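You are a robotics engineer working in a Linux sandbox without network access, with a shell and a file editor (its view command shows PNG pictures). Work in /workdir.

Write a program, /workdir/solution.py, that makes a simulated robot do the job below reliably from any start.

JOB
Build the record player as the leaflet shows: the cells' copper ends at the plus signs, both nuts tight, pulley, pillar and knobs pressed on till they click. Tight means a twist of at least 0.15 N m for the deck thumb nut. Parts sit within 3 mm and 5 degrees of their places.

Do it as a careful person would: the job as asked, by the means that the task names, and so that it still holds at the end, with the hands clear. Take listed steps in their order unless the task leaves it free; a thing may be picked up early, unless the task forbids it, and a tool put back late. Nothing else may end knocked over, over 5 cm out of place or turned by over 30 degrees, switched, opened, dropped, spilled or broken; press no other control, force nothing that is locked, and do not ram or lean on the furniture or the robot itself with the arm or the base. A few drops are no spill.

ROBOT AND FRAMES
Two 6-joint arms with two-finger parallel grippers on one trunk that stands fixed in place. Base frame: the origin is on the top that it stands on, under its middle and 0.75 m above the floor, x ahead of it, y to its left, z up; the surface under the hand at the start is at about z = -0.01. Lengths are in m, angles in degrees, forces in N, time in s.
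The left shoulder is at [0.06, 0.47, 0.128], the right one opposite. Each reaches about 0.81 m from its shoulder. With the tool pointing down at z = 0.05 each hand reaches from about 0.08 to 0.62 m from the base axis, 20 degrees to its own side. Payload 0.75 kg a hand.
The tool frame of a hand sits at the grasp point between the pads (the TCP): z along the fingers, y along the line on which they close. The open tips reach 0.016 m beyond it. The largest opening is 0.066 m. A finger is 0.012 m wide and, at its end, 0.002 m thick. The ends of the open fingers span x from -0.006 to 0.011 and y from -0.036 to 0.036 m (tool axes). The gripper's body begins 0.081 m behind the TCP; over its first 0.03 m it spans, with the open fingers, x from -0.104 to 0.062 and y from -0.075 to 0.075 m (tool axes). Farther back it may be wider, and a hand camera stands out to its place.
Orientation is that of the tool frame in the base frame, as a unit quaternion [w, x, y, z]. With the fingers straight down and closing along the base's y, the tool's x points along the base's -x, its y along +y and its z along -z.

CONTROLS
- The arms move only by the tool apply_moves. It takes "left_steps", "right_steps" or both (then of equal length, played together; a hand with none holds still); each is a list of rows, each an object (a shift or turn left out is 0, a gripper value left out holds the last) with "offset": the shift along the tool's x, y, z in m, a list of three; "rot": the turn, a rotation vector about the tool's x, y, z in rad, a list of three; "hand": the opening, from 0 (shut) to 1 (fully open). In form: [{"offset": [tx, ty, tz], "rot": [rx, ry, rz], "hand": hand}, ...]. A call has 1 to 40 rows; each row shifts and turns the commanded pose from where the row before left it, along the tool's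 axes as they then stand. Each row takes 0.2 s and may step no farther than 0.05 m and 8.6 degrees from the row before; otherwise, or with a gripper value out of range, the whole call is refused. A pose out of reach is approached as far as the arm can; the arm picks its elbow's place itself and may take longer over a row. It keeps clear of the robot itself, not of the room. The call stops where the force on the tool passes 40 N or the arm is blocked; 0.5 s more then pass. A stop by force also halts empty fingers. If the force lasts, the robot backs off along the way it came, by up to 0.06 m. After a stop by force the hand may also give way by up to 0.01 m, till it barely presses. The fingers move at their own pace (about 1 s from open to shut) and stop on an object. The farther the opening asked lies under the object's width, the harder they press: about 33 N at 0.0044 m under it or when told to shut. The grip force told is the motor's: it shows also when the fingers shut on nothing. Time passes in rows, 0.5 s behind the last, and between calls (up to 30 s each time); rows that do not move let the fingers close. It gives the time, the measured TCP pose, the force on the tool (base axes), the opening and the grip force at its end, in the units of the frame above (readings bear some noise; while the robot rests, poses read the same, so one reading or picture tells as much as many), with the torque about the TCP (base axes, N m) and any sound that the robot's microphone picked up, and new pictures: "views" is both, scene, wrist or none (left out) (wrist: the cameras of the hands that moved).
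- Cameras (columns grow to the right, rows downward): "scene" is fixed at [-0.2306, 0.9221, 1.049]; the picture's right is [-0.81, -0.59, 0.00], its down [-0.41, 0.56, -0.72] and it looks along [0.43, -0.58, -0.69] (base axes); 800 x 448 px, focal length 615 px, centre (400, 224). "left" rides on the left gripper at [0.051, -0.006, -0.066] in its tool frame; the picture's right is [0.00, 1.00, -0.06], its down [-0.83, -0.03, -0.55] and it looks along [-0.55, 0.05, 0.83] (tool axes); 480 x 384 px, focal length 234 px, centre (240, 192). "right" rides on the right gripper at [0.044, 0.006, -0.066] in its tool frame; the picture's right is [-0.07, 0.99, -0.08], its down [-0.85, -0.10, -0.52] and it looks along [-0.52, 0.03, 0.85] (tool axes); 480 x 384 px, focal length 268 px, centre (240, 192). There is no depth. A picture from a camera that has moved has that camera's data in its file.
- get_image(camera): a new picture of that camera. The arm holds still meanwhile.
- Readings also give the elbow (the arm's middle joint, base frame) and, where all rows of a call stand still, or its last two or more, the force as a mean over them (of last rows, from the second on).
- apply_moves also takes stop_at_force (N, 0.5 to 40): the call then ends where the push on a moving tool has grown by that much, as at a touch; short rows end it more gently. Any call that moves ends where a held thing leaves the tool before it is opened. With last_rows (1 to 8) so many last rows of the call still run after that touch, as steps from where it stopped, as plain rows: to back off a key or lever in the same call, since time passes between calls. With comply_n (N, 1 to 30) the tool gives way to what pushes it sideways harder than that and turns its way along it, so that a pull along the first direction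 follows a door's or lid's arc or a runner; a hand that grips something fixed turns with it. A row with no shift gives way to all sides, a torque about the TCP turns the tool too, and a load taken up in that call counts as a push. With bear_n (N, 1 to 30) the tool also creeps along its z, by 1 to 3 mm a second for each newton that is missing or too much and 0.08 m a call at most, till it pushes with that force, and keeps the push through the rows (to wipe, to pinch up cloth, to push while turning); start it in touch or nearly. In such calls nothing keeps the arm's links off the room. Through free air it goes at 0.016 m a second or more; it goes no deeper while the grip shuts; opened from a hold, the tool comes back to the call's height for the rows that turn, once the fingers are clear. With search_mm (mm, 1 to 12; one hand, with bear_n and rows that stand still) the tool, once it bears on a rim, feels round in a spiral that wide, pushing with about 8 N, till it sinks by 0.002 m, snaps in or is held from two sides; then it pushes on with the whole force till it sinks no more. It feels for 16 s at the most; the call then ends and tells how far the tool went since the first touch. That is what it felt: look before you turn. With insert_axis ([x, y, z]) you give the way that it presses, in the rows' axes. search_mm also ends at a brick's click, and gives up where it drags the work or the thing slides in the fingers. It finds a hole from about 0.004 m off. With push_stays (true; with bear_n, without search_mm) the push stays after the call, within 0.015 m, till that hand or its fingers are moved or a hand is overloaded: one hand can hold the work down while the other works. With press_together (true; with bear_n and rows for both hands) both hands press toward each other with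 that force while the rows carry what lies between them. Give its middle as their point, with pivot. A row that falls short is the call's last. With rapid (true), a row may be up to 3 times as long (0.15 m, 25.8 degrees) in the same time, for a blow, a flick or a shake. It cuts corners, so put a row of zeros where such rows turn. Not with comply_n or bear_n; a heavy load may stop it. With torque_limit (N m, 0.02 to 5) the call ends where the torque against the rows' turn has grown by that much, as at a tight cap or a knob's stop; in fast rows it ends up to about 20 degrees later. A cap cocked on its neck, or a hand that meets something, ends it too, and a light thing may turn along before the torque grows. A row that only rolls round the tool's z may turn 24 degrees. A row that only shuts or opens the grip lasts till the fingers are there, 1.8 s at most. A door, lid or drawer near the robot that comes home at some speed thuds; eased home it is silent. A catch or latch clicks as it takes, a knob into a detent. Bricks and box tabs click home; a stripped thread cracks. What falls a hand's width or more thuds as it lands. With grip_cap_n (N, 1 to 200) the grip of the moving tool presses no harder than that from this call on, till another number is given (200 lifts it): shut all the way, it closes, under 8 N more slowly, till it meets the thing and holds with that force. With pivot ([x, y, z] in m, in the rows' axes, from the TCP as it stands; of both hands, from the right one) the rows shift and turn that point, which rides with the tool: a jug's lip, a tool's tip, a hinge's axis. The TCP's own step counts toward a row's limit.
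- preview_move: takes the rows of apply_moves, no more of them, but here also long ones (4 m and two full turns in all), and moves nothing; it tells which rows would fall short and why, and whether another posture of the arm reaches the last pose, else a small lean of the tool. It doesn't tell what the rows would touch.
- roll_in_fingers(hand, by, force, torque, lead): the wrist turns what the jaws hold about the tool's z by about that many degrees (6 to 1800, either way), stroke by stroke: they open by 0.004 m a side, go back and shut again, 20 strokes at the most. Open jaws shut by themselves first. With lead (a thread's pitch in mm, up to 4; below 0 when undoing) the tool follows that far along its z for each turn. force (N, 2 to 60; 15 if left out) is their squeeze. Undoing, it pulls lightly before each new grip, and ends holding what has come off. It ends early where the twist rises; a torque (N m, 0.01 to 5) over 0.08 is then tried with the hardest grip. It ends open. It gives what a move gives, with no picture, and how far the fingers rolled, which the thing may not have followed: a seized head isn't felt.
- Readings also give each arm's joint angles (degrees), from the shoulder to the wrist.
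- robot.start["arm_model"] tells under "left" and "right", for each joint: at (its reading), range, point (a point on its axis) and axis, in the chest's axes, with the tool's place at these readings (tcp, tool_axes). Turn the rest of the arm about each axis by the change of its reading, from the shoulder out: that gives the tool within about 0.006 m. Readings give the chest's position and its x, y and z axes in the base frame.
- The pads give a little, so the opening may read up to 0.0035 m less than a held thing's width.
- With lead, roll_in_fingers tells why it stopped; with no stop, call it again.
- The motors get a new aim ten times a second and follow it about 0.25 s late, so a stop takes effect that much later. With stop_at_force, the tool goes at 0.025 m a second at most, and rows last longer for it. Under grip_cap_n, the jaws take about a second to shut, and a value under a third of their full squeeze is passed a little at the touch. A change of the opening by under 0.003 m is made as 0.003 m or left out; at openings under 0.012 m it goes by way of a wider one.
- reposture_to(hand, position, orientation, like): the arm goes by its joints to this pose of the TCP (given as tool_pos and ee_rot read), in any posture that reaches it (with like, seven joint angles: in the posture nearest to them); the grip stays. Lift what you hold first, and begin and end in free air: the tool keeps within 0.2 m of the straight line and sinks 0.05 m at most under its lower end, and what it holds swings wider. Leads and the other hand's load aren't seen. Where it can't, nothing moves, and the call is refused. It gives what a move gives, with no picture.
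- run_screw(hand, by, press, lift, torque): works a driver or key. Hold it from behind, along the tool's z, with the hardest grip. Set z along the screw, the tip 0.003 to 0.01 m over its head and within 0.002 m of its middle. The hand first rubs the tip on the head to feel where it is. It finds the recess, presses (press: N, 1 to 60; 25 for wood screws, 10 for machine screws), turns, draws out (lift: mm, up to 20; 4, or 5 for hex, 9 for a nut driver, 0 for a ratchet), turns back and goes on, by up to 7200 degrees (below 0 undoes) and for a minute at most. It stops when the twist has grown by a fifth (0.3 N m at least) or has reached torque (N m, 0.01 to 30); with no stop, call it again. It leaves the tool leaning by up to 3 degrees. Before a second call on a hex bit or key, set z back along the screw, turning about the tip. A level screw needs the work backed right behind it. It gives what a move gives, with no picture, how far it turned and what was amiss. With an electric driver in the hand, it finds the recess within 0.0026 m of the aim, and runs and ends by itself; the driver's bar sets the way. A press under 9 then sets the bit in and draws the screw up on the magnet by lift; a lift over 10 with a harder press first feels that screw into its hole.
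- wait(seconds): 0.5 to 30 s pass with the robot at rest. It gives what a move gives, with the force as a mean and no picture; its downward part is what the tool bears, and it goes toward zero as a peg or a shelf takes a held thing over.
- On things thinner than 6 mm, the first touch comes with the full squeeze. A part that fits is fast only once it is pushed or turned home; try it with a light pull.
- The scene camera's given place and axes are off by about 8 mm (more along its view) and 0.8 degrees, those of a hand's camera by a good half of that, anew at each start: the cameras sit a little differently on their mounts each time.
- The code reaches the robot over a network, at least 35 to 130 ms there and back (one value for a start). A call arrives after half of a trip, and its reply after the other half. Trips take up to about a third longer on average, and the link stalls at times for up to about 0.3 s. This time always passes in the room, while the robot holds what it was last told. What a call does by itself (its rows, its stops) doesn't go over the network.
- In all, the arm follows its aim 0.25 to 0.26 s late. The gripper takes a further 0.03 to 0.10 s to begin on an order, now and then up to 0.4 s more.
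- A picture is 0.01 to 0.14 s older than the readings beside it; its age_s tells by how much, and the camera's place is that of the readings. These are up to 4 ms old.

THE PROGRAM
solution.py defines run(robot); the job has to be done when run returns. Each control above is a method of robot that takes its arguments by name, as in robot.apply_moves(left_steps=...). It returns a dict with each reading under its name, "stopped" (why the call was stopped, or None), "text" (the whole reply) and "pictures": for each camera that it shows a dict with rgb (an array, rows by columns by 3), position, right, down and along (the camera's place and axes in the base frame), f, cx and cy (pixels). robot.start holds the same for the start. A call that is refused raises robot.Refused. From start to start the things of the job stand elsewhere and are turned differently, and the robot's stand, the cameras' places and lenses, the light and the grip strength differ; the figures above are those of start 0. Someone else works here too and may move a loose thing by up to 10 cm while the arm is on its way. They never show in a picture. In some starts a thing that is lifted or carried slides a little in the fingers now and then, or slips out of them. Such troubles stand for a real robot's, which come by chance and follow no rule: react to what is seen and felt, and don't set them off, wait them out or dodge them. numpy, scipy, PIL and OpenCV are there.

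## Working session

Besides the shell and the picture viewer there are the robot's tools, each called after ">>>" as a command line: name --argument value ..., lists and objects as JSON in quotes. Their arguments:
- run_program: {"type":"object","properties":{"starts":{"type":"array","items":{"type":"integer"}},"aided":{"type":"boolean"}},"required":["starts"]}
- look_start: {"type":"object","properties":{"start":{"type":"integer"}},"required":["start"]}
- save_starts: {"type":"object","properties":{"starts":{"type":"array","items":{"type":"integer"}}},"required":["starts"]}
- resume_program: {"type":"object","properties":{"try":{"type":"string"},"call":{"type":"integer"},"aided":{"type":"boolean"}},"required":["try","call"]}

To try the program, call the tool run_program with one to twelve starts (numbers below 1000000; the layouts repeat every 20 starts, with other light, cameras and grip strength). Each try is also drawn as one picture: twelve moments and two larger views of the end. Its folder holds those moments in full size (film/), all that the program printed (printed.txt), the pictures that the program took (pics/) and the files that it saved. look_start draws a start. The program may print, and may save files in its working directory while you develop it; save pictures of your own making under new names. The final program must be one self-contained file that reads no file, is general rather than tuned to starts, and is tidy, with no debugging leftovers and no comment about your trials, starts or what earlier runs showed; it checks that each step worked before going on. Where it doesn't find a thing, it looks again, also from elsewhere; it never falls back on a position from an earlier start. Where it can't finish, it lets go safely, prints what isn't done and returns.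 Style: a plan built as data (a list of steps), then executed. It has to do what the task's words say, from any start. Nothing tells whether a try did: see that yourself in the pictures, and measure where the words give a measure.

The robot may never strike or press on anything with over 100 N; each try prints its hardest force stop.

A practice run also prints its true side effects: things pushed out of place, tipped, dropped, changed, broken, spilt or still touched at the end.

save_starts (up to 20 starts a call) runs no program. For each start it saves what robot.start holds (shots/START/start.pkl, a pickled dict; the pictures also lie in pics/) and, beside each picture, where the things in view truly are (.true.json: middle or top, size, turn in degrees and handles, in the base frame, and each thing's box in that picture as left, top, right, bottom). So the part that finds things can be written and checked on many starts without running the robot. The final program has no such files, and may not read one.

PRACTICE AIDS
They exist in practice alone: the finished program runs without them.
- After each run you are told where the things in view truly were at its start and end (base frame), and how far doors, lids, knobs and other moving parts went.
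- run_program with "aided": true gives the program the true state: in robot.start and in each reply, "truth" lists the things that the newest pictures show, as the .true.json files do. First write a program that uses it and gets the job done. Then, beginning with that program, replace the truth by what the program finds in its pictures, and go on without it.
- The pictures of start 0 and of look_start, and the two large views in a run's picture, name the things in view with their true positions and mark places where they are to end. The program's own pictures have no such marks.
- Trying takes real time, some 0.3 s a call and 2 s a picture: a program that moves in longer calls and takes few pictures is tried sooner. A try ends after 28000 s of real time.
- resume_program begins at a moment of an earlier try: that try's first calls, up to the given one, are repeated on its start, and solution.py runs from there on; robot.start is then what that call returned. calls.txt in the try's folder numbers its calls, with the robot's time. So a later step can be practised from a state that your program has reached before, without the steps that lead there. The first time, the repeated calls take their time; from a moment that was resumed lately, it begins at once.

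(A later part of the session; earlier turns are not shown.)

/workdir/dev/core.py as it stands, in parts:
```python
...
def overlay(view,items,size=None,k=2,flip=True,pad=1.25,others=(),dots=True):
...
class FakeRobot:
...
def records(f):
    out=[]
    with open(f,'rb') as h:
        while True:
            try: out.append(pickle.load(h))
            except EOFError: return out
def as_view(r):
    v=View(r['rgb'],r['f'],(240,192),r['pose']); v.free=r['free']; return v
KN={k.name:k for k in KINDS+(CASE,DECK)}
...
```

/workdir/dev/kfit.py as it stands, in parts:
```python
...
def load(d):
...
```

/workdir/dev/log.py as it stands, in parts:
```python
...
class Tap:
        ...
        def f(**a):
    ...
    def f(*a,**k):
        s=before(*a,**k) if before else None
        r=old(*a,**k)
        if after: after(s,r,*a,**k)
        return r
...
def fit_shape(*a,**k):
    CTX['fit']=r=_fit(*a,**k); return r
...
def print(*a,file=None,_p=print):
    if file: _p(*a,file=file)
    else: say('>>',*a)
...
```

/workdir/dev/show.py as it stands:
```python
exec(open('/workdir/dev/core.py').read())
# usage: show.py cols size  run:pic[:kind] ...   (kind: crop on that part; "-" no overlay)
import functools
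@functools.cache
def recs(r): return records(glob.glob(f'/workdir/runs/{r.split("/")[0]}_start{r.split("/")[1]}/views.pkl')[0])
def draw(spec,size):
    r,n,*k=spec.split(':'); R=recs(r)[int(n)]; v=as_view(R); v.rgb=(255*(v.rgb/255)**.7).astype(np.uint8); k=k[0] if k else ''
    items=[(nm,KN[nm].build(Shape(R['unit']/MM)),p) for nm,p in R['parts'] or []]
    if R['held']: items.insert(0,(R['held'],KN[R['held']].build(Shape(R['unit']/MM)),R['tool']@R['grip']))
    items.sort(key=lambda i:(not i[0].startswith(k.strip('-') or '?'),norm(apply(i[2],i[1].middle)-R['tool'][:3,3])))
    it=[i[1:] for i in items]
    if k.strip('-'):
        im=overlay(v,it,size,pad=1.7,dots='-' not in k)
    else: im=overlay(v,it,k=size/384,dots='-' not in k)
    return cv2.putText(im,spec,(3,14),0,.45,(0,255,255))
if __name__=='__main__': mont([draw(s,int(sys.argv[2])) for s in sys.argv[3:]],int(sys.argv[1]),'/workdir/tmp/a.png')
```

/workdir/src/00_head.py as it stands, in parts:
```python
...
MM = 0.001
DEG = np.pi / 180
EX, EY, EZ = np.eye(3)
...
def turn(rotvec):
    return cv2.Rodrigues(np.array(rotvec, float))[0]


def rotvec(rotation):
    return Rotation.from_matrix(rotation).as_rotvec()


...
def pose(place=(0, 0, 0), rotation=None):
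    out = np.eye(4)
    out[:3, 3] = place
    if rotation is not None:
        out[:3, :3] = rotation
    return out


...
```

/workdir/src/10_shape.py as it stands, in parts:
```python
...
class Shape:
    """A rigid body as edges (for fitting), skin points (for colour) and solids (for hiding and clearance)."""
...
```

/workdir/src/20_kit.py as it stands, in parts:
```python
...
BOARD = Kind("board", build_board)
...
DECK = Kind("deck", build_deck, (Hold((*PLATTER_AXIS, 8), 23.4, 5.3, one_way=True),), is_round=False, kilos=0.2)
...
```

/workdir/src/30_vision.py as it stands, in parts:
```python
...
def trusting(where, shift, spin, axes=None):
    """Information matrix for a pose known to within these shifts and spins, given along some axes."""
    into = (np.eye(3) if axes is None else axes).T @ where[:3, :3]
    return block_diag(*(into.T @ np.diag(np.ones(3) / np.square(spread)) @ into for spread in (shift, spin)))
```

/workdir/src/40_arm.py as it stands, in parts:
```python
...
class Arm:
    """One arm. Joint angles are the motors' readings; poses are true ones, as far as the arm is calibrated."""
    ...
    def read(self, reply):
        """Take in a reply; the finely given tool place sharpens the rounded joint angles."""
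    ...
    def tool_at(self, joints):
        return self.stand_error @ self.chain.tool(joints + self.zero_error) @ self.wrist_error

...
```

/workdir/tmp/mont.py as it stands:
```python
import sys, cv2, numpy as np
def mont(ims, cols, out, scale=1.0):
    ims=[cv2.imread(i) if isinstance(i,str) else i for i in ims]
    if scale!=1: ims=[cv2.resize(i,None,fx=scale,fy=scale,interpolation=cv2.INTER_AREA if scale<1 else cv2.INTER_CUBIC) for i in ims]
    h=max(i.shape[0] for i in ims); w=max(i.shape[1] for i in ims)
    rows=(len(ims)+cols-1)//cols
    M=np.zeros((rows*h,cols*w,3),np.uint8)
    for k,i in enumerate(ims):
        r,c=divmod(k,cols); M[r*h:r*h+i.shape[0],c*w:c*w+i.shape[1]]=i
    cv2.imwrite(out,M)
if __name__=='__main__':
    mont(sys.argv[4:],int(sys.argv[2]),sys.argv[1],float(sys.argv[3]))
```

```bash
cd /workdir; ls -la runs/019_*; free -m; df -h . | tail -1; grep -v "^      c\|^    [gsf]" runs/019_start11/out.txt | cut -c1-150 | head -150
```

```text
runs/019_start0:
total 26216
drwxr-xr-x  4 agent agent     4096 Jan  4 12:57 .
drwxr-xr-x 72 agent agent     4096 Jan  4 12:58 ..
drwxr-xr-x  2 agent agent     4096 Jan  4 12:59 .link
-rw-r--r--  1 agent agent    51956 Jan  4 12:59 moves.pkl
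drwxr-xr-x  2 agent agent     4096 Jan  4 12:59 pics
-rw-r--r--  1 agent agent        0 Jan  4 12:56 printed.txt
-rw-r--r--  1 agent agent   119027 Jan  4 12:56 solution.py
-rw-r--r--  1 agent agent 26645310 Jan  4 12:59 views.pkl

runs/019_start10:
total 26208
drwxr-xr-x  4 agent agent     4096 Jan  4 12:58 .
drwxr-xr-x 72 agent agent     4096 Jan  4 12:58 ..
drwxr-xr-x  2 agent agent     4096 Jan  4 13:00 .link
-rw-r--r--  1 agent agent    52004 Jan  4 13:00 moves.pkl
drwxr-xr-x  2 agent agent     4096 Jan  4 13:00 pics
-rw-r--r--  1 agent agent        0 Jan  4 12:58 printed.txt
-rw-r--r--  1 agent agent   119027 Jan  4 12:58 solution.py
-rw-r--r--  1 agent agent 26644417 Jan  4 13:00 views.pkl

runs/019_start11:
total 112596
drwxr-xr-x  4 agent agent      4096 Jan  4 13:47 .
drwxr-xr-x 72 agent agent      4096 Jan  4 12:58 ..
-rw-r--r--  1 agent agent     13171 Jan  1  1970 calls.txt
drwxr-xr-x  2 agent agent      4096 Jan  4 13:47 film
-rw-r--r--  1 agent agent   1518633 Jan  1  1970 film.png
-rw-r--r--  1 agent agent    377561 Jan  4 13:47 moves.pkl
-rw-r--r--  1 agent agent     12847 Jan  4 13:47 out.txt
drwxr-xr-x  2 agent agent     12288 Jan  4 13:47 pics
-rw-r--r--  1 agent agent         0 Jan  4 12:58 printed.txt
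-rw-r--r--  1 agent agent    119027 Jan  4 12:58 solution.py
-rw-r--r--  1 agent agent   1824873 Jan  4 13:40 states.pkl
-rw-r--r--  1 agent agent 111375274 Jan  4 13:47 views.pkl

runs/019_start13:
total 26216
drwxr-xr-x  4 agent agent     4096 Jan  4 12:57 .
drwxr-xr-x 72 agent agent     4096 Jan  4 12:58 ..
drwxr-xr-x  2 agent agent     4096 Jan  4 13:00 .link
-rw-r--r--  1 agent agent    51428 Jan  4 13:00 moves.pkl
drwxr-xr-x  2 agent agent     4096 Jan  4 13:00 pics
-rw-r--r--  1 agent agent        0 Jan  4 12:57 printed.txt
-rw-r--r--  1 agent agent   119027 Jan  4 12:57 solution.py
-rw-r--r--  1 agent agent 26645310 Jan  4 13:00 views.pkl

runs/019_start15:
total 26212
drwxr-xr-x  4 agent agent     4096 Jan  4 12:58 .
drwxr-xr-x 72 agent agent     4096 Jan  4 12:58 ..
drwxr-xr-x  2 agent agent     4096 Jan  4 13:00 .link
-rw-r--r--  1 agent agent    51908 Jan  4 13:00 moves.pkl
drwxr-xr-x  2 agent agent     4096 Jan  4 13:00 pics
-rw-r--r--  1 agent agent        0 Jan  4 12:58 printed.txt
-rw-r--r--  1 agent agent   119027 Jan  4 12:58 solution.py
-rw-r--r--  1 agent agent 26645112 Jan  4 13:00 views.pkl

runs/019_start17:
total 26220
drwxr-xr-x  4 agent agent     4096 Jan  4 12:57 .
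drwxr-xr-x 72 agent agent     4096 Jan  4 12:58 ..
drwxr-xr-x  2 agent agent     4096 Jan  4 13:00 .link
-rw-r--r--  1 agent agent    52004 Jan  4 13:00 moves.pkl
drwxr-xr-x  2 agent agent     4096 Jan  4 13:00 pics
-rw-r--r--  1 agent agent        0 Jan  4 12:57 printed.txt
-rw-r--r--  1 agent agent   119027 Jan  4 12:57 solution.py
-rw-r--r--  1 agent agent 26645310 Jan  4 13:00 views.pkl

runs/019_start18:
total 26216
drwxr-xr-x  4 agent agent     4096 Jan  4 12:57 .
drwxr-xr-x 72 agent agent     4096 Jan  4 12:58 ..
drwxr-xr-x  2 agent agent     4096 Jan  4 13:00 .link
-rw-r--r--  1 agent agent    51956 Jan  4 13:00 moves.pkl
drwxr-xr-x  2 agent agent     4096 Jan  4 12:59 pics
-rw-r--r--  1 agent agent        0 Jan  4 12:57 printed.txt
-rw-r--r--  1 agent agent   119027 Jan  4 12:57 solution.py
-rw-r--r--  1 agent agent 26645301 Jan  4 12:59 views.pkl

runs/019_start19:
total 26216
drwxr-xr-x  4 agent agent     4096 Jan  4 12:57 .
drwxr-xr-x 72 agent agent     4096 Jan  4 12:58 ..
drwxr-xr-x  2 agent agent     4096 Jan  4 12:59 .link
-rw-r--r--  1 agent agent    52100 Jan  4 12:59 moves.pkl
drwxr-xr-x  2 agent agent     4096 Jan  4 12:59 pics
-rw-r--r--  1 agent agent        0 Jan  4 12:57 printed.txt
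-rw-r--r--  1 agent agent   119027 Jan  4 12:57 solution.py
-rw-r--r--  1 agent agent 26645082 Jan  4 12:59 views.pkl

runs/019_start2:
total 26220
drwxr-xr-x  4 agent agent     4096 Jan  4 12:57 .
drwxr-xr-x 72 agent agent     4096 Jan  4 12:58 ..
drwxr-xr-x  2 agent agent     4096 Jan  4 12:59 .link
-rw-r--r--  1 agent agent    52052 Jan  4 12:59 moves.pkl
drwxr-xr-x  2 agent agent     4096 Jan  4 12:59 pics
-rw-r--r--  1 agent agent        0 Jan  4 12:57 printed.txt
-rw-r--r--  1 agent agent   119027 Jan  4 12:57 solution.py
-rw-r--r--  1 agent agent 26645103 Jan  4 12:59 views.pkl

runs/019_start5:
total 26216
drwxr-xr-x  4 agent agent     4096 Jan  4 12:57 .
drwxr-xr-x 72 agent agent     4096 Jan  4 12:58 ..
drwxr-xr-x  2 agent agent     4096 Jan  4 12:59 .link
-rw-r--r--  1 agent agent    52052 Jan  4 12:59 moves.pkl
drwxr-xr-x  2 agent agent     4096 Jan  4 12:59 pics
-rw-r--r--  1 agent agent        0 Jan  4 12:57 printed.txt
-rw-r--r--  1 agent agent   119027 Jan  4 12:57 solution.py
-rw-r--r--  1 agent agent 26645310 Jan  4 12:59 views.pkl

runs/019_start7:
total 26216
drwxr-xr-x  4 agent agent     4096 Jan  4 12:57 .
drwxr-xr-x 72 agent agent     4096 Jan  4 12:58 ..
drwxr-xr-x  2 agent agent     4096 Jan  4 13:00 .link
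-rw-r--r--  1 agent agent    52004 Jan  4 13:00 moves.pkl
drwxr-xr-x  2 agent agent     4096 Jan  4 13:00 pics
-rw-r--r--  1 agent agent        0 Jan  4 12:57 printed.txt
-rw-r--r--  1 agent agent   119027 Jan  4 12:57 solution.py
-rw-r--r--  1 agent agent 26645310 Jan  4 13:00 views.pkl

runs/019_start8:
total 26216
drwxr-xr-x  4 agent agent     4096 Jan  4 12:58 .
drwxr-xr-x 72 agent agent     4096 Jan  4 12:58 ..
drwxr-xr-x  2 agent agent     4096 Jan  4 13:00 .link
-rw-r--r--  1 agent agent    51956 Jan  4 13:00 moves.pkl
drwxr-xr-x  2 agent agent     4096 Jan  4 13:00 pics
-rw-r--r--  1 agent agent        0 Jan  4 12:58 printed.txt
-rw-r--r--  1 agent agent   119027 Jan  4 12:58 solution.py
-rw-r--r--  1 agent agent 26645310 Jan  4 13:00 views.pkl
               total        used        free      shared  buff/cache   available
Mem:            3984         359        3197          13         652        3625
Swap:              0           0           0
/dev/vda        252G  4.1G   78G   5% /
STEP 0 speaker in its ring call 78 t 159.9 real 0
  measure speaker  0.59 moved [0.1 -0.4 1.0] tilt 1 pic 37
  picked right lean 1 off [2.2 -0.0 -0.3] w 48.8/50.8 27N
  IN pecks 1 at [-0.1 0.4 -4.8] lean 1
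  bore 7.0  went 0.5 left 5.5 F 8
  measure speaker  0.57 moved [-0.6 -0.4 0.3] tilt 0 pic 42
  rise 1.0
  truth speaker [70.1 -20.4 24.6] tilt 0 yaw 97.0 case [0.41, 0.043] -96.0
>> Done: speaker in its ring
STEP 1 motor in its ring call 104 t 210.1 real 68
  measure motor  0.43 moved [0.7 -0.0 -0.6] tilt 0 pic 44
  picked right lean 14 off [0.2 0.0 -0.4] w 28.0/29.3 27N
  IN pecks 2 at [-0.3 0.8 -2.7] lean 16
  bore 7.0  went 6.3 left 3.8 F 7
  measure motor  0.46 moved [0.1 0.1 0.6] tilt 0 pic 49
  rise -0.6
  truth motor [60.9 67.1 36.8] tilt 0 yaw -153.0 case [0.41, 0.043] -96.0
>> Done: motor in its ring
STEP 2 first cell, copper end at the plus sign call 144 t 278.9 real 194
  measure cell  0.80 moved [0.9 -0.1 0.0] tilt 90 pic 51
  picked left lean 4 off [0.6 0.0 0.9] w 24.0/25.4 26N
  IN pecks 1 at [-0.9 -0.0 -1.2] lean 3
  bore 14.0  went 3.3 left 11.3 F 15
  measure cell  0.68 moved [-0.2 0.4 0.3] tilt 90 pic 56
  rise 5.7
  truth cell [-59.5 37.0 29.7] tilt 56 yaw -96.0 case [0.41, 0.043] -96.0
  bore 30.0  went 9.0 left -0.0 F 29
  measure cell  0.68 moved [-0.5 0.0 -7.5] tilt 90 pic 59
  rise -1.2
  truth cell [-59.4 36.0 23.5] tilt 56 yaw -96.0 case [0.41, 0.043] -96.0
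>> Done: first cell, copper end at the plus sign
STEP 3 second cell, copper end at the plus sign call 203 t 393.4 real 390
  measure cell  0.73 moved [0.4 0.7 0.5] tilt 90 pic 61
  picked left lean 0 off [1.2 0.0 1.2] w 24.0/25.4 27N
  IN pecks 1 at [0.3 0.4 -2.6] lean 1
  bore 14.0  went 2.5 left 10.7 F 15
  measure cell  0.64 moved [-0.4 -0.0 0.9] tilt 90 pic 66
  rise 6.1
  truth cell [-60.0 -36.2 29.7] tilt 123 yaw -95.0 case [0.41, 0.043] -96.0
  truth cell [-59.4 36.0 23.5] tilt 56 yaw -96.0 case [0.41, 0.043] -96.0
  bore 30.0  went 9.6 left 0.6 F 29
  measure cell  0.64 moved [0.1 -0.2 -7.4] tilt 90 pic 69
  rise -0.7
  truth cell [-60.0 -36.2 23.5] tilt 125 yaw -96.0 case [0.41, 0.043] -96.0
  truth cell [-60.4 35.9 23.5] tilt 56 yaw -96.0 case [0.41, 0.043] -96.0
>> Done: second cell, copper end at the plus sign
STEP 4 deck over the studs call 258 t 491.1 real 583
  measure deck  0.78 moved [-0.7 0.4 -0.4] tilt 0 pic 71
  picked left lean 0 off [-1.0 -0.0 -0.2] w 22.6/22.9 27N
  IN pecks 1 at [-0.5 0.2 -6.6] lean 0
  bore 7.0  went 9.3 left 5.2 F 10
  measure deck  0.46 moved [1.1 -0.2 0.7] tilt 0 pic 76
  rise 1.0
  truth deck [0.0 0.0 63.5] tilt 0 yaw -96.0 case [0.41, 0.043] -96.0
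>> Done: deck over the studs
STEP 5 first nut tight call 288 t 547.0 real 673
  measure nut  0.73 moved [-0.2 -0.1 0.4] tilt 0 pic 78
  picked right lean 0 off [0.6 -0.0 -0.6] w 22.8/24.4 26N
  IN pecks 3 at [-0.2 1.1 -4.6] lean 0
  bore 7.0  went 2.5 left 9.8 F 10
  measure nut  0.80 moved [-0.0 0.3 0.1] tilt 0 pic 83
  rise 5.3
  truth nut [122.8 -81.8 63.5] tilt 0 yaw -141.0 case [0.41, 0.043] -96.0
      n roll 160.3 twist 0.16 [-3.1 -6.8 0.2] w23.2 28N [313.5 -63.3 63.9]
      n roll 160.2 twist 0.14 [-4.0 -7.3 -2.3] w22.8 27N [313.4 -63.9 63.2]
      n roll 160.3 twist 0.16 [-4.2 -8.5 0.5] w23.2 27N [313.7 -63.7 63.1]
      n roll 160.1 twist 0.13 [-3.5 -9.1 -2.3] w23.2 27N [313.5 -63.7 62.1]
      n roll 161.0 twist 0.12 [-3.8 -8.4 -4.0] w22.8 27N [313.5 -63.9 60.6]
      n roll 160.4 twist 0.16 [-2.6 -4.9 -3.5] w23.2 27N [313.9 -63.0 60.7]
   TEXT stopped in row 40 (right hand): the held thing left the tool
      n roll 96.3 twist -0.03 [2.8 4.9 0.0] w0.0 20N [297.7 -55.5 61.2]
>> first nut tight: stopped in row 40 (right hand): the held thing left the tool; the commanded pose is now the measured one; looking again
  measure deck  0.76 moved [0.6 -0.6 0.6] tilt 0 pic 93
  measure nut  0.74 moved [1.2 -2.1 -0.5] tilt 0 pic 95
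  rise -0.3
  truth nut [121.2 -81.9 57.3] tilt 0 yaw -52.0 case [0.41, 0.042] -95.0
   TEXT stopped in row 21 (right hand): the torque grew by the amount asked
      n roll -35.2 twist -0.06 [0.3 -0.9 1.6] w19.4 28N [314.3 -79.1 58.8]
      n roll -35.2 twist 0.40 [-0.3 -0.7 0.5] w19.4 27N [314.3 -79.1 58.8]
      n roll -33.8 twist 0.18 [-0.9 -1.1 0.6] w19.0 27N [313.9 -79.4 58.8]
      n roll -33.0 twist 0.14 [-4.1 -4.1 0.2] w18.6 27N [313.6 -79.5 58.9]
      n roll -32.2 twist 0.15 [-3.8 -3.7 -0.2] w18.4 27N [313.7 -79.7 59.0]
      n roll -31.0 twist 0.20 [-0.1 0.7 5.0] w18.0 27N [313.3 -79.9 59.0]
      n roll -29.8 twist 0.22 [-2.2 -3.1 4.1] w17.6 27N [313.0 -80.1 59.0]
      n roll -29.2 twist 0.20 [-1.9 -2.6 4.4] w17.6 28N [312.6 -80.1 58.9]
      n roll -27.8 twist 0.27 [-2.4 -3.2 3.7] w17.2 27N [312.3 -80.3 58.9]
      n roll -26.8 twist 0.19 [-4.2 -6.4 2.2] w17.0 27N [312.0 -80.4 59.0]
      n roll -26.1 twist 0.24 [-5.3 -6.0 3.4] w16.8 27N [311.9 -80.5 59.0]
      n roll -25.0 twist 0.26 [-5.0 -6.5 2.5] w16.6 27N [311.7 -80.7 58.8]
      n roll -24.0 twist 0.29 [-1.6 -1.6 5.9] w16.4 27N [311.5 -80.8 58.8]
      n roll -23.4 twist 0.37 [-2.7 -2.0 6.1] w16.4 27N [311.4 -80.8 58.8]
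      n roll -22.3 twist 0.37 [-2.8 -2.8 5.2] w16.0 27N [311.0 -80.9 58.8]
  tighten True twist 0.37 after 13 deg
  measure deck  0.77 moved [-0.3 0.4 0.0] tilt 0 pic 99
>> Done: first nut tight
STEP 6 second nut tight call 433 t 850.5 real 1411
  measure nut  0.64 moved [0.2 -0.2 0.1] tilt 0 pic 101
  picked right lean 0 off [-0.2 -0.0 -0.4] w 23.4/24.4 27N
  put down at [210.1 27.0 2.7] tilt 0
  measure nut  0.75 moved [0.7 1.3 -0.4] tilt 0 pic 105
  picked left lean 1 off [-0.3 0.1 -0.5] w 23.0/24.4 27N
  IN pecks 1 at [-0.4 -1.2 -2.5] lean 1
  bore 7.0  went 0.2 left 14.2 F 9
  measure nut  0.32 moved [0.5 -2.1 -5.1] tilt 34 pic 110
>> second nut tight: the nut is not where it was; looking again
  measure deck  0.67 moved [-0.2 1.0 -0.6] tilt 0 pic 113
  measure nut  0.34 moved [-0.1 -0.4 0.3] tilt 34 pic 115
>> second nut tight: the nut is not where it was; looking again
  measure deck  0.69 moved [-0.1 0.7 -0.2] tilt 0 pic 118
  measure nut  0.37 moved [-0.0 -0.0 0.6] tilt 34 pic 120
>> second nut tight: the nut is not where it was; looking again
  measure deck  0.68 moved [-0.2 0.7 -0.2] tilt 0 pic 123
  measure nut  0.36 moved [-0.1 0.3 0.1] tilt 34 pic 125
>> second nut tight: the nut is not where it was; looking again
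  measure deck  0.68 moved [-0.9 -0.0 0.6] tilt 0 pic 128
  measure nut  0.38 moved [-0.1 -0.1 0.4] tilt 34 pic 130
>> second nut tight: the nut is not where it was; looking again
  measure deck FAILED 0.33 moved [0.0 0.0 0.0] tilt 0 pic 133
  find_again deck True moved [-1.1 -3.1 -2.5] pic 137
  measure deck FAILED 0.23 moved [0.0 0.0 0.0] tilt 1 pic 139
  find_again deck True moved [-0.4 0.1 -1.4] pic 143
  measure deck FAILED 0.12 moved [0.0 0.0 0.0] tilt 1 pic 145
  find_again deck True moved [0.0 -0.1 -2.3] pic 149
>> Gave up: the deck cannot be made out. Not done: second nut tight; pillar pressed in; pulley pressed on; first knob pressed on; second knob pressed 
END call 565 t 1186.4
```

```bash
cd /workdir && (dmesg 2>/dev/null | tail -5); cat src/50_calibrate.py | sed -n '30,152p'; cat dev/t_find.py; python3 - <<'EOF'
exec(open('/workdir/dev/core.py').read())
R=records('/workdir/runs/019_start11/views.pkl')
print([t for t in R[95]['truth'] if 'nut' in t['name']])
EOF
python3 dev/show.py 6 200 019/11:91:nut 019/11:96:nut 019/11:108:nut 019/11:109:nut- 019/11:110:nut- 019/11:111:nut- 019/11:127 019/11:128 019/11:132 019/11:133 019/11:138 019/11:139
```

```text
    for view in views:
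        grey = cv2.cvtColor(view.rgb, cv2.COLOR_RGB2GRAY)
        points, looks = sift.detectAndCompute(grey, cv2.erode(view.free, np.ones((9, 9))))
        pixels = np.reshape([point.pt for point in points], (-1, 2)) - 0.25
        looks = np.sqrt(looks / looks.sum(1, keepdims=True)) if points else None
        found.append((view.rays(pixels) @ view.pose[:3, :3], looks))
    for (i, (rays_i, looks_i)), (j, (rays_j, looks_j)) in itertools.combinations(enumerate(found), 2):
        if min(len(rays_i), len(rays_j)) < 8:
            continue
        unlike = 1 - looks_i @ looks_j.T
        own, other = np.arange(len(unlike)), unlike.argmin(1)
        keep, nearest = unlike.argmin(0)[other] == own, unlike[own, other]
        unlike[own, other] = 1
        keep &= nearest < 0.6 * unlike.min(1)
        if keep.sum() >= 8:
            chosen = np.flatnonzero(keep)[np.argsort(nearest[keep])[:80]]
            pairs += [(i, j)] * len(chosen)
            rays += list(np.stack([rays_i[chosen], rays_j[other[chosen]]], 1))
    return np.array(pairs), np.array(rays)


def crossings(cameras, pairs, rays):
    """For pairs of rays: the angle by which they miss each other, and where they come nearest."""
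    first, second = np.einsum("nkij,nkj->kni", cameras[pairs, :3, :3], rays)
    base = cameras[pairs[:, 1], :3, 3] - cameras[pairs[:, 0], :3, 3]
    normal, beside_first, beside_second = np.cross(first, second), np.cross(base, first), np.cross(base, second)
    miss = dot(base, normal) / np.hypot(norm(beside_first), norm(beside_second))
    depth = dot(beside_second, normal) / np.maximum(dot(normal, normal), 1e-12)
    depth = np.where((depth > 0) & (norm(normal) > 0.2), depth, np.nan)
    return miss, cameras[pairs[:, 0], :3, 3] + depth[:, None] * first


def edge_sightings(views, things, reach):
    """The things' edges as found in the views: view, thing, point on it, normal of the plane of sight, weight."""
    rows = []
    for number, view in enumerate(views):
        for index, thing in enumerate(things):
            others = [other for other in things if other is not thing]
            _, points, normals, weight = visible_outline(view, thing.shape, thing.pose, others, reach)
            if len(points) < 4:
                continue
            pixels = view.project(apply(thing.pose, points))
            offset, clear = find_edges(view, pixels, normals, reach)
            pixels += offset[:, None] * normals
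            planes = unit(np.cross(view.rays(pixels), view.rays(pixels + normals[:, ::-1] * (1, -1))))
            rows.append((np.full(len(points), number), np.full(len(points), index), points,
                         planes @ view.pose[:3, :3], weight * clear * 60 / (30 + weight.sum())))
    return [np.concatenate(column) for column in zip(*rows)]


class Calibration:
    """Finds the errors of each arm's joint zeros, stand and wrist at which all pictures agree."""

    def __init__(self, arms, views):
        self.arms = arms
        self.views = [view for arm in arms for view in views if view.arm is arm]
        self.readings = [np.array([view.joints for view in views if view.arm is arm]) for arm in arms]
        self.prior = np.diag(np.tile(ERROR_SPREAD, 2) ** -2)
        for arm in arms:
            calibrate_mount(arm, [view for view in views if view.arm is arm])
        self.adopt(np.zeros(36))
        self.pairs, self.rays = match_features(self.views)

    def adopt(self, errors):
        self.errors = errors
        self.cameras(errors)
        for view in self.views:
            view.place()

    def cameras(self, errors):
        """Give the arms these errors; returns where that puts the camera of each view."""
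        for arm, (zero, stand, wrist) in zip(self.arms, errors[:36].reshape(2, 3, 6)):
            arm.zero_error, arm.stand_error, arm.wrist_error = zero, from_twist(stand), from_twist(wrist)
        return np.concatenate([arm.tool_at(readings) @ arm.mount for arm, readings in zip(self.arms, self.readings)])

    @staticmethod
    def solve(misses, weights, values, prior, widths):
        """Robust least squares; misses beyond each of the widths in turn count less and less."""
        for width in widths:
            miss = misses(values)
            slopes = np.transpose([(misses(values + 1e-6 * step) - miss) / 1e-6 for step in np.eye(len(values))])
            share = 0.2 * weights / (width ** 2 * (1 + (miss / width) ** 2) ** 1.5)
            values = values - np.linalg.solve(slopes.T @ (slopes * share[:, None]) + prior,
                                              slopes.T @ (share * miss) + prior @ values)
        return values

    def on_features(self):
        self.adopt(self.solve(lambda errors: crossings(self.cameras(errors), self.pairs, self.rays)[0], 1.0,
                              self.errors, self.prior, np.r_[np.geomspace(4, 0.15, 14), 0.15, 0.15] * DEG))

    def on_things(self, things, reach):
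        """Refine on the edges of level things, whose poses follow; returns by what share they look too small."""
        number, index, points, planes, weights = edge_sightings(self.views, things, reach)
        level = [pose(thing.pose[:3, 3], turn(heading(thing.pose[:3, 0]) * EZ)) for thing in things]

        def placed(values):
            return np.array([where @ from_twist(twist) for where, twist in zip(level, values[36:-1].reshape(-1, 6))])

        def misses(values):
            cameras, frames = self.cameras(values), placed(values)[index]
            sight = np.einsum("nij,nj->ni", frames[:, :3, :3], points * (1 + values[-1])) + frames[:, :3, 3]
            off_plane = np.einsum("ni,nij,nj->n", unit(sight - cameras[number, :3, 3]), cameras[number, :3, :3], planes)
            return np.r_[crossings(cameras, self.pairs, self.rays)[0], off_plane]

        values = np.r_[self.errors, np.ravel([to_twist(inverse(a) @ b.pose) for a, b in zip(level, things)]), 0]
        upright = trusting(np.eye(4), 0.1, (0.03 * DEG, 0.03 * DEG, 1))
        values = self.solve(misses, np.r_[np.full(len(self.pairs), 0.5), weights], values,
                            block_diag(self.prior, *[upright] * len(things), 100), np.array([0.1, 0.06]) * reach * DEG)
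        self.adopt(values[:36])
        for thing, where in zip(things, placed(values)):
            thing.pose = where
        return values[-1]

    def points(self):
        """Where matching rays meet."""
        miss, points = crossings(self.cameras(self.errors), self.pairs, self.rays)
        return points[(abs(miss) < 0.4 * DEG) & np.isfinite(points[:, 0])]


ERROR_SPREAD = np.r_[np.radians([1.0, 1, 1, 2, 2, 4]), np.repeat([1.5 * MM, 0.2 * DEG, 1.2 * MM, 0.6 * DEG], 3)]
FINGER_LINES = (((-1.48, 0, 15.85), (8.78, 0, 15.85), 1), ((-1.48, 0, 15.85), (-9.6, 0, -35), 1),
                ((8.78, 0.7, 15.85), (17.7, 11.7, -20), 1), ((12.35, 0, 1.5), (17.7, 0, -20), 0.3),
                ((4.72, 0, -5.28), (0.24, 0, -30), 0.5), ((4.72, 0, -5.28), (13.2, 0, -35), 1))
exec(open('/workdir/dev/core.py').read()); exec(open('/workdir/dev/harness.py').read())
WANT=list(KINDS)+[CELL,NUT,KNOB]
for st in map(int,sys.argv[1:]):
    rb,arms,views=load_survey(st); T=truth(st); sc=restore(list(arms.values()),pickle.load(open(f'/workdir/tmp/scene{st}.pkl','rb')))
    for v in views: v.place()
    sc.parts=sc.parts[:2]; M=truth_map(T,sc.case.pose); log=[]; _c=sc.candidates
    def cand(kind,*a):
        r=_c(kind,*a); log.extend((kind,s,w) for s,w in r); return r
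    sc.candidates=cand; t0=time.time(); sc.discover(WANT,views); o=[]; bad=[]
    X=[(np.array(t['centre']),q.middle) for t in T for q in sc.parts if NAMES.get(t['name']) is q.kind and q.kind in KINDS and norm(q.middle-apply(M,t['centre']))<.009]
    a,b=np.transpose(X,(1,0,2)); R=turn(EZ*np.angle(np.sum(((b-b.mean(0))@(1,1j,0))*((a-a.mean(0))@(1,-1j,0))))); M=pose(np.median(b-a@R.T,0),R)
    for t in T:
        for q in sc.parts[2:]:
            if NAMES.get(t['name']) is q.kind and norm(q.middle-apply(M,t['centre']))<.004 and q.kind.is_round:
                tl=angle(q.pose[:3,2],EZ)/DEG; tl=abs(90-tl) if q.kind in(CELL,WEIGHT) else tl
                if abs(tl-t['tilt'])>5: o.append('tilt %s %d/%d'%(q.kind.name[:6],tl,t['tilt']))
    for k in KINDS[:-1]:
        P=[apply(M,t['centre']) for t in T if NAMES.get(t['name']) is k]; L=[(s,apply(w,sc.shapes[k].middle),w) for kk,s,w in log if kk is k]
        tr=[max([s for s,m,w in L if norm(m-p)<.004],default=0) for p in P]
        fa=max([(s,i) for i,(s,m,w) in enumerate(L) if all(norm(m-p)>.004 for p in P)],default=(0,0))
        miss=any(min([norm(q.middle-p) for q in sc.parts if q.kind is k],default=9)>.004 for p in P)
        if miss or min(tr,default=1)<.36 or fa[0]>.8*min(tr,default=1): o.append('%s%s %d/%d'%('!'*miss,k.name[:6],100*min(tr,default=0),100*fa[0]))
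        if miss:
            for p,t in zip(P,tr):
                if t<max(fa[0],.3):
                    s,m,w=min(L,key=lambda l:norm(l[1]-p)); w=w if norm(m-p)<.02 else pose(p-sc.shapes[k].middle)
                    bad+=[overlay(v,[(sc.shapes[k],w)],130,pad=1.8) for v in nearest_views(views,p,2)]
            if fa[0]>.25: w=L[fa[1]][2]; bad+=[255-overlay(v,[(sc.shapes[k],w)],130,pad=1.8)[:4] if 0 else cv2.rectangle(overlay(v,[(sc.shapes[k],w)],130,pad=1.8),(0,0),(129,129),(0,0,255),2) for v in nearest_views(views,L[fa[1]][1],1)]
    print(st,'%.0fs'%(time.time()-t0),len(sc.parts),*o,sep=', ')
    pickle.dump([cv2.putText(b,str(st),(3,14),0,.5,(0,255,255)) for b in bad],open(f'/workdir/tmp/bad{st}.pkl','wb'))
    d=pickle.load(open(f'/workdir/tmp/scene{st}.pkl','rb')); d['parts']=[(p.kind.name,p.pose) for p in sc.parts]; pickle.dump(d,open(f'/workdir/tmp/scene{st}.pkl','wb'))
[{'name': 'deck thumb nut', 'centre': [0.315, -0.397, -0.002], 'size': [0.024, 0.024, 0.012], 'yaw': -51.0, 'tilt': 0, 'foot_top_z': [-0.008, 0.003]}, {'name': 'deck thumb nut', 'centre': [0.32, -0.069, 0.059], 'size': [0.024, 0.024, 0.012], 'yaw': -52.0, 'tilt': 0, 'foot_top_z': [0.053, 0.065]}]
```

View /workdir/tmp/a.png

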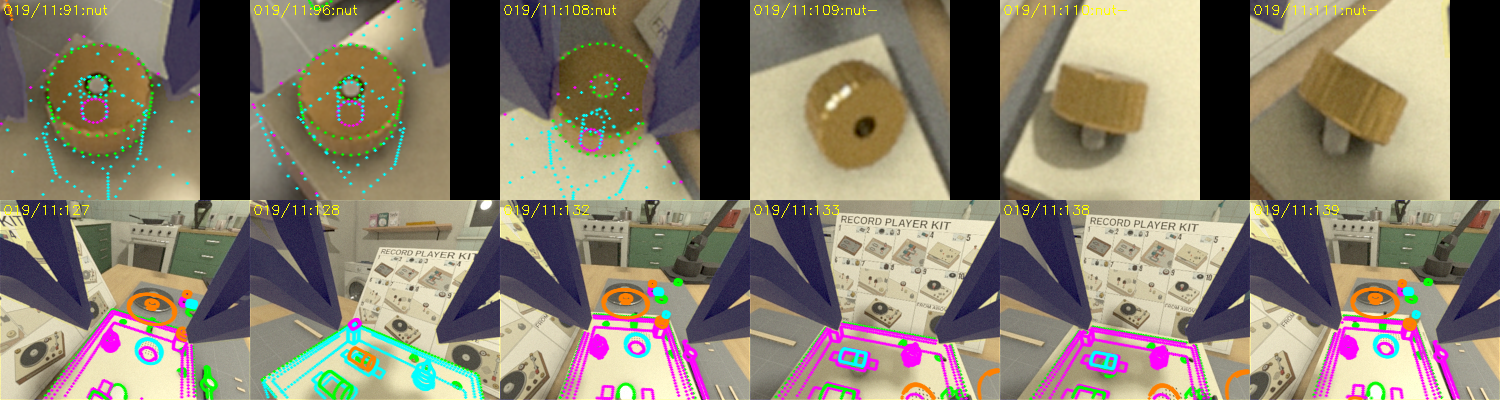

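View /workdir/tmp/a.png

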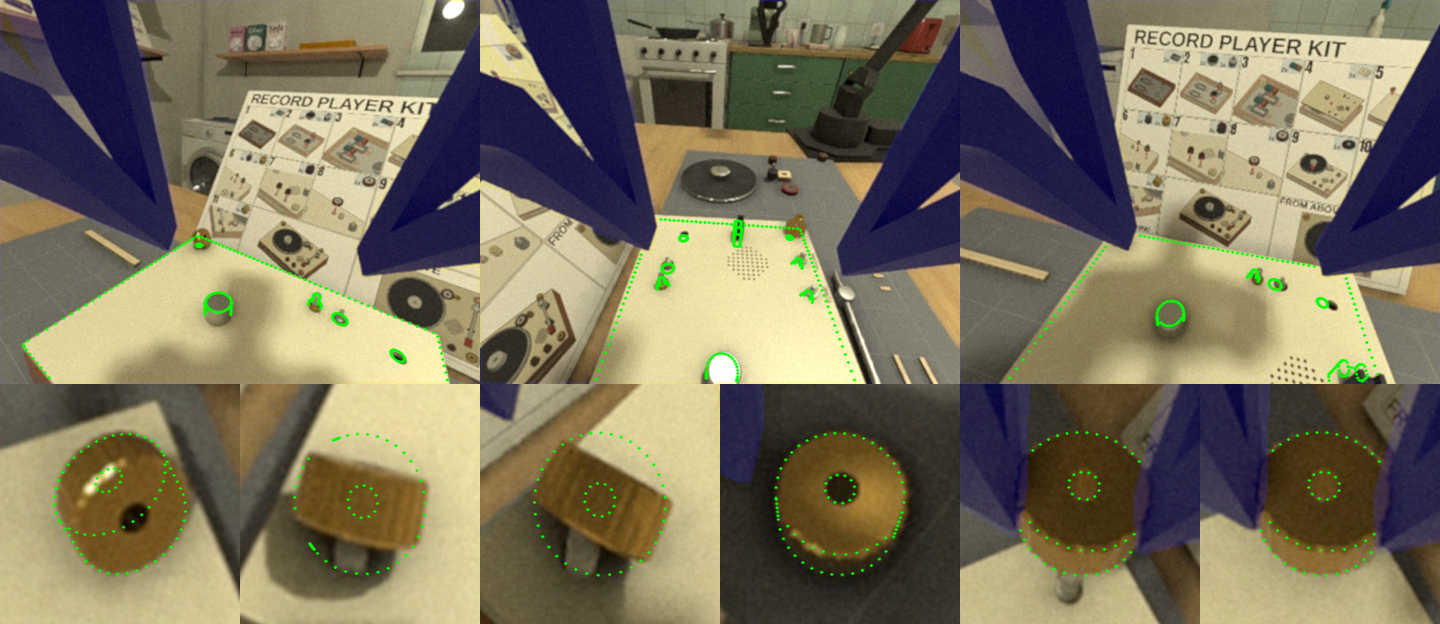

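```bash
cd /workdir && cat > tmp/t3.py <<'EOF'
exec(open('/workdir/dev/core.py').read())
R=records('/workdir/runs/019_start11/views.pkl')
sh=DECK.build(Shape(R[100]['unit']/MM)); print(R[100]['unit']/MM,[t['size'] for t in R[128]['truth'] if 'deck plate' in t['name']])
for i in (75,76,92,93,98,99,112,113,117,118,127,128,132,133,138,139):
    r=R[i]; w=r['parts'][1][1]; f=fit_shape(sh,[as_view(r)],w,trusting(w,.01,.03),(14,12,8,5,3,2))
    print(i,r['hand'][0],np.round(r['joints']/DEG).astype(int),w[:3,3]/MM,rotvec(w[:3,:3]@turn(EZ*1.66))/DEG,'| %.2f'%f.support,f.pose[:3,3]/MM,rotvec(f.pose[:3,:3]@turn(EZ*1.66))/DEG)
EOF
python3 tmp/t3.py
```

```text
0.9769797422958151 [[0.274, 0.195, 0.033]]
75 l [-57  23  62   9  79 -34] [403.45  47.12  52.11] [ 0.   -0.03  0.36] | 0.75 [404.33  46.58  52.42] [ 0.17 -0.1   0.37]
76 l [-33  33  53 -31  89  89] [403.45  47.12  52.11] [ 0.   -0.03  0.36] | 0.71 [404.17  46.98  53.03] [-0.33 -0.04  0.31]
92 r [ 43  32  55  21  77 117] [403.94  47.24  52.24] [-0.03 -0.01  0.25] | 0.77 [404.37  46.35  53.1 ] [ 0.18 -0.16  0.75]
93 r [ 68  29  61 -26  71  48] [403.94  47.24  52.24] [-0.03 -0.01  0.25] | 0.78 [404.33  46.65  52.28] [0.06 0.02 0.65]
98 r [ 55  19  75   1  56 -11] [404.52  45.87  52.36] [-0.01 -0.01  0.68] | 0.75 [404.12  46.33  52.65] [ 0.09 -0.12  0.64]
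99 r [ 43  32  55  21  77 117] [404.52  45.87  52.36] [-0.01 -0.01  0.68] | 0.79 [404.39  46.41  52.33] [ 0.09 -0.11  0.67]
112 l [-46  23  63  -9  78  38] [405.06  45.99  52.92] [-0.   -0.01  0.68] | 0.68 [405.05  47.14  52.38] [-0.33  0.    0.55]
113 l [-70  35  50  31  91 -84] [405.06  45.99  52.92] [-0.   -0.01  0.68] | 0.71 [404.83  46.83  52.02] [0.18 0.11 0.52]
117 l [-46  23  62  -9  78  37] [405.07  46.05  52.55] [-0.   -0.    0.68] | 0.70 [405.23  47.08  52.36] [-0.39  0.18  0.5 ]
118 l [-70  34  51  31  91 -84] [405.07  46.05  52.55] [-0.   -0.    0.68] | 0.72 [404.95  46.41  51.88] [0.1  0.08 0.53]
127 l [-46  23  62  -9  78  37] [405.29  46.39  52.87] [0.01 0.01 0.62] | 0.66 [405.01  47.65  53.88] [-0.26  0.12  0.51]
128 l [-70  34  50  31  91 -84] [405.29  46.39  52.87] [0.01 0.01 0.62] | 0.73 [404.43  45.85  53.22] [0.15 0.02 0.49]
132 l [-43  29  53 -13  86  59] [406.53  49.28  54.3 ] [0.01 0.01 0.29] | 0.60 [405.98  52.46  65.29] [-0.25  0.91  0.04]
133 l [-59  29  52  13  87 -55] [406.53  49.28  54.3 ] [0.01 0.01 0.29] | 0.63 [397.81  46.63  65.76] [ 0.65 -0.41  0.73]
138 l [-60  30  51  14  87 -55] [405.39  46.25  52.56] [0.04 0.1  0.5 ] | 0.32 [410.07  44.53  56.81] [ 0.98 -1.15 -0.26]
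139 l [-44  29  54 -13  86  59] [405.39  46.25  52.56] [0.04 0.1  0.5 ] | 0.51 [407.39  58.65  77.11] [ 0.11  0.42 -0.68]
```

```bash
cd /workdir && cat > tmp/t3.py <<'EOF'
exec(open('/workdir/dev/core.py').read())
R=records('/workdir/runs/019_start11/views.pkl')
J=sorted(glob.glob('/workdir/runs/019_start11/pics/*.json')); print(len(J),len(R),J[:4])
a=Arm(FakeRobot(11),'left')
for i in (127,128,131,132,133,138,139):
    r=R[i]; j=json.load(open(J[i+len(J)-len(R)])); print(i,r['f'],(a.tool_at(r['joints'])@a.mount)[:3,3]/MM,j.get('position'),j.get('age_s'))
ims=[]
for i in (127,132,139):
    r=R[i]; S=lambda k:k.build(Shape(r['unit']/MM)); st=records('/workdir/runs/019_start11/states.pkl')[0]
    ims.append(overlay(as_view(r),[(S(DECK),R[127]['parts'][1][1]),(S(BOARD),st['board'])]+[(S(KN[n]),p) for n,p in r['parts'] if n in('idler','tone arm','knob','pillar')],k=1))
    print([(t['centre'],t['yaw'],t['tilt']) for t in r['truth'] if 'deck plate' in t['name']])
cv2.imwrite('/workdir/tmp/a.png',np.hstack(ims))
EOF
python3 tmp/t3.py
```

```text
153 150 ['/workdir/runs/019_start11/pics/000_left.json', '/workdir/runs/019_start11/pics/000_right.json', '/workdir/runs/019_start11/pics/000_scene.json', '/workdir/runs/019_start11/pics/008_left.json']
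127 237.3 [392.72 133.18 267.05] [0.3924, 0.1332, 0.2673] 0.1
128 237.3 [265.42 -10.91 233.78] [0.2652, -0.0106, 0.2338] 0.116
131 237.3 [482.   199.37 160.74] [0.4815, 0.2, 0.1596] 0.126
132 237.3 [429.71 135.56 264.8 ] [0.4299, 0.1356, 0.2649] 0.118
133 237.3 [310.35  41.65 264.92] [0.3102, 0.0414, 0.2651] 0.108
138 237.3 [308.7   37.53 264.42] [0.3087, 0.0378, 0.2655] 0.103
139 237.3 [428.74 131.51 258.74] [0.4286, 0.1317, 0.259] 0.119
[([0.411, 0.042, 0.065], -95.0, 0)]
[([0.411, 0.042, 0.065], -95.0, 0)]
[([0.411, 0.042, 0.065], -95.0, 0)]
```

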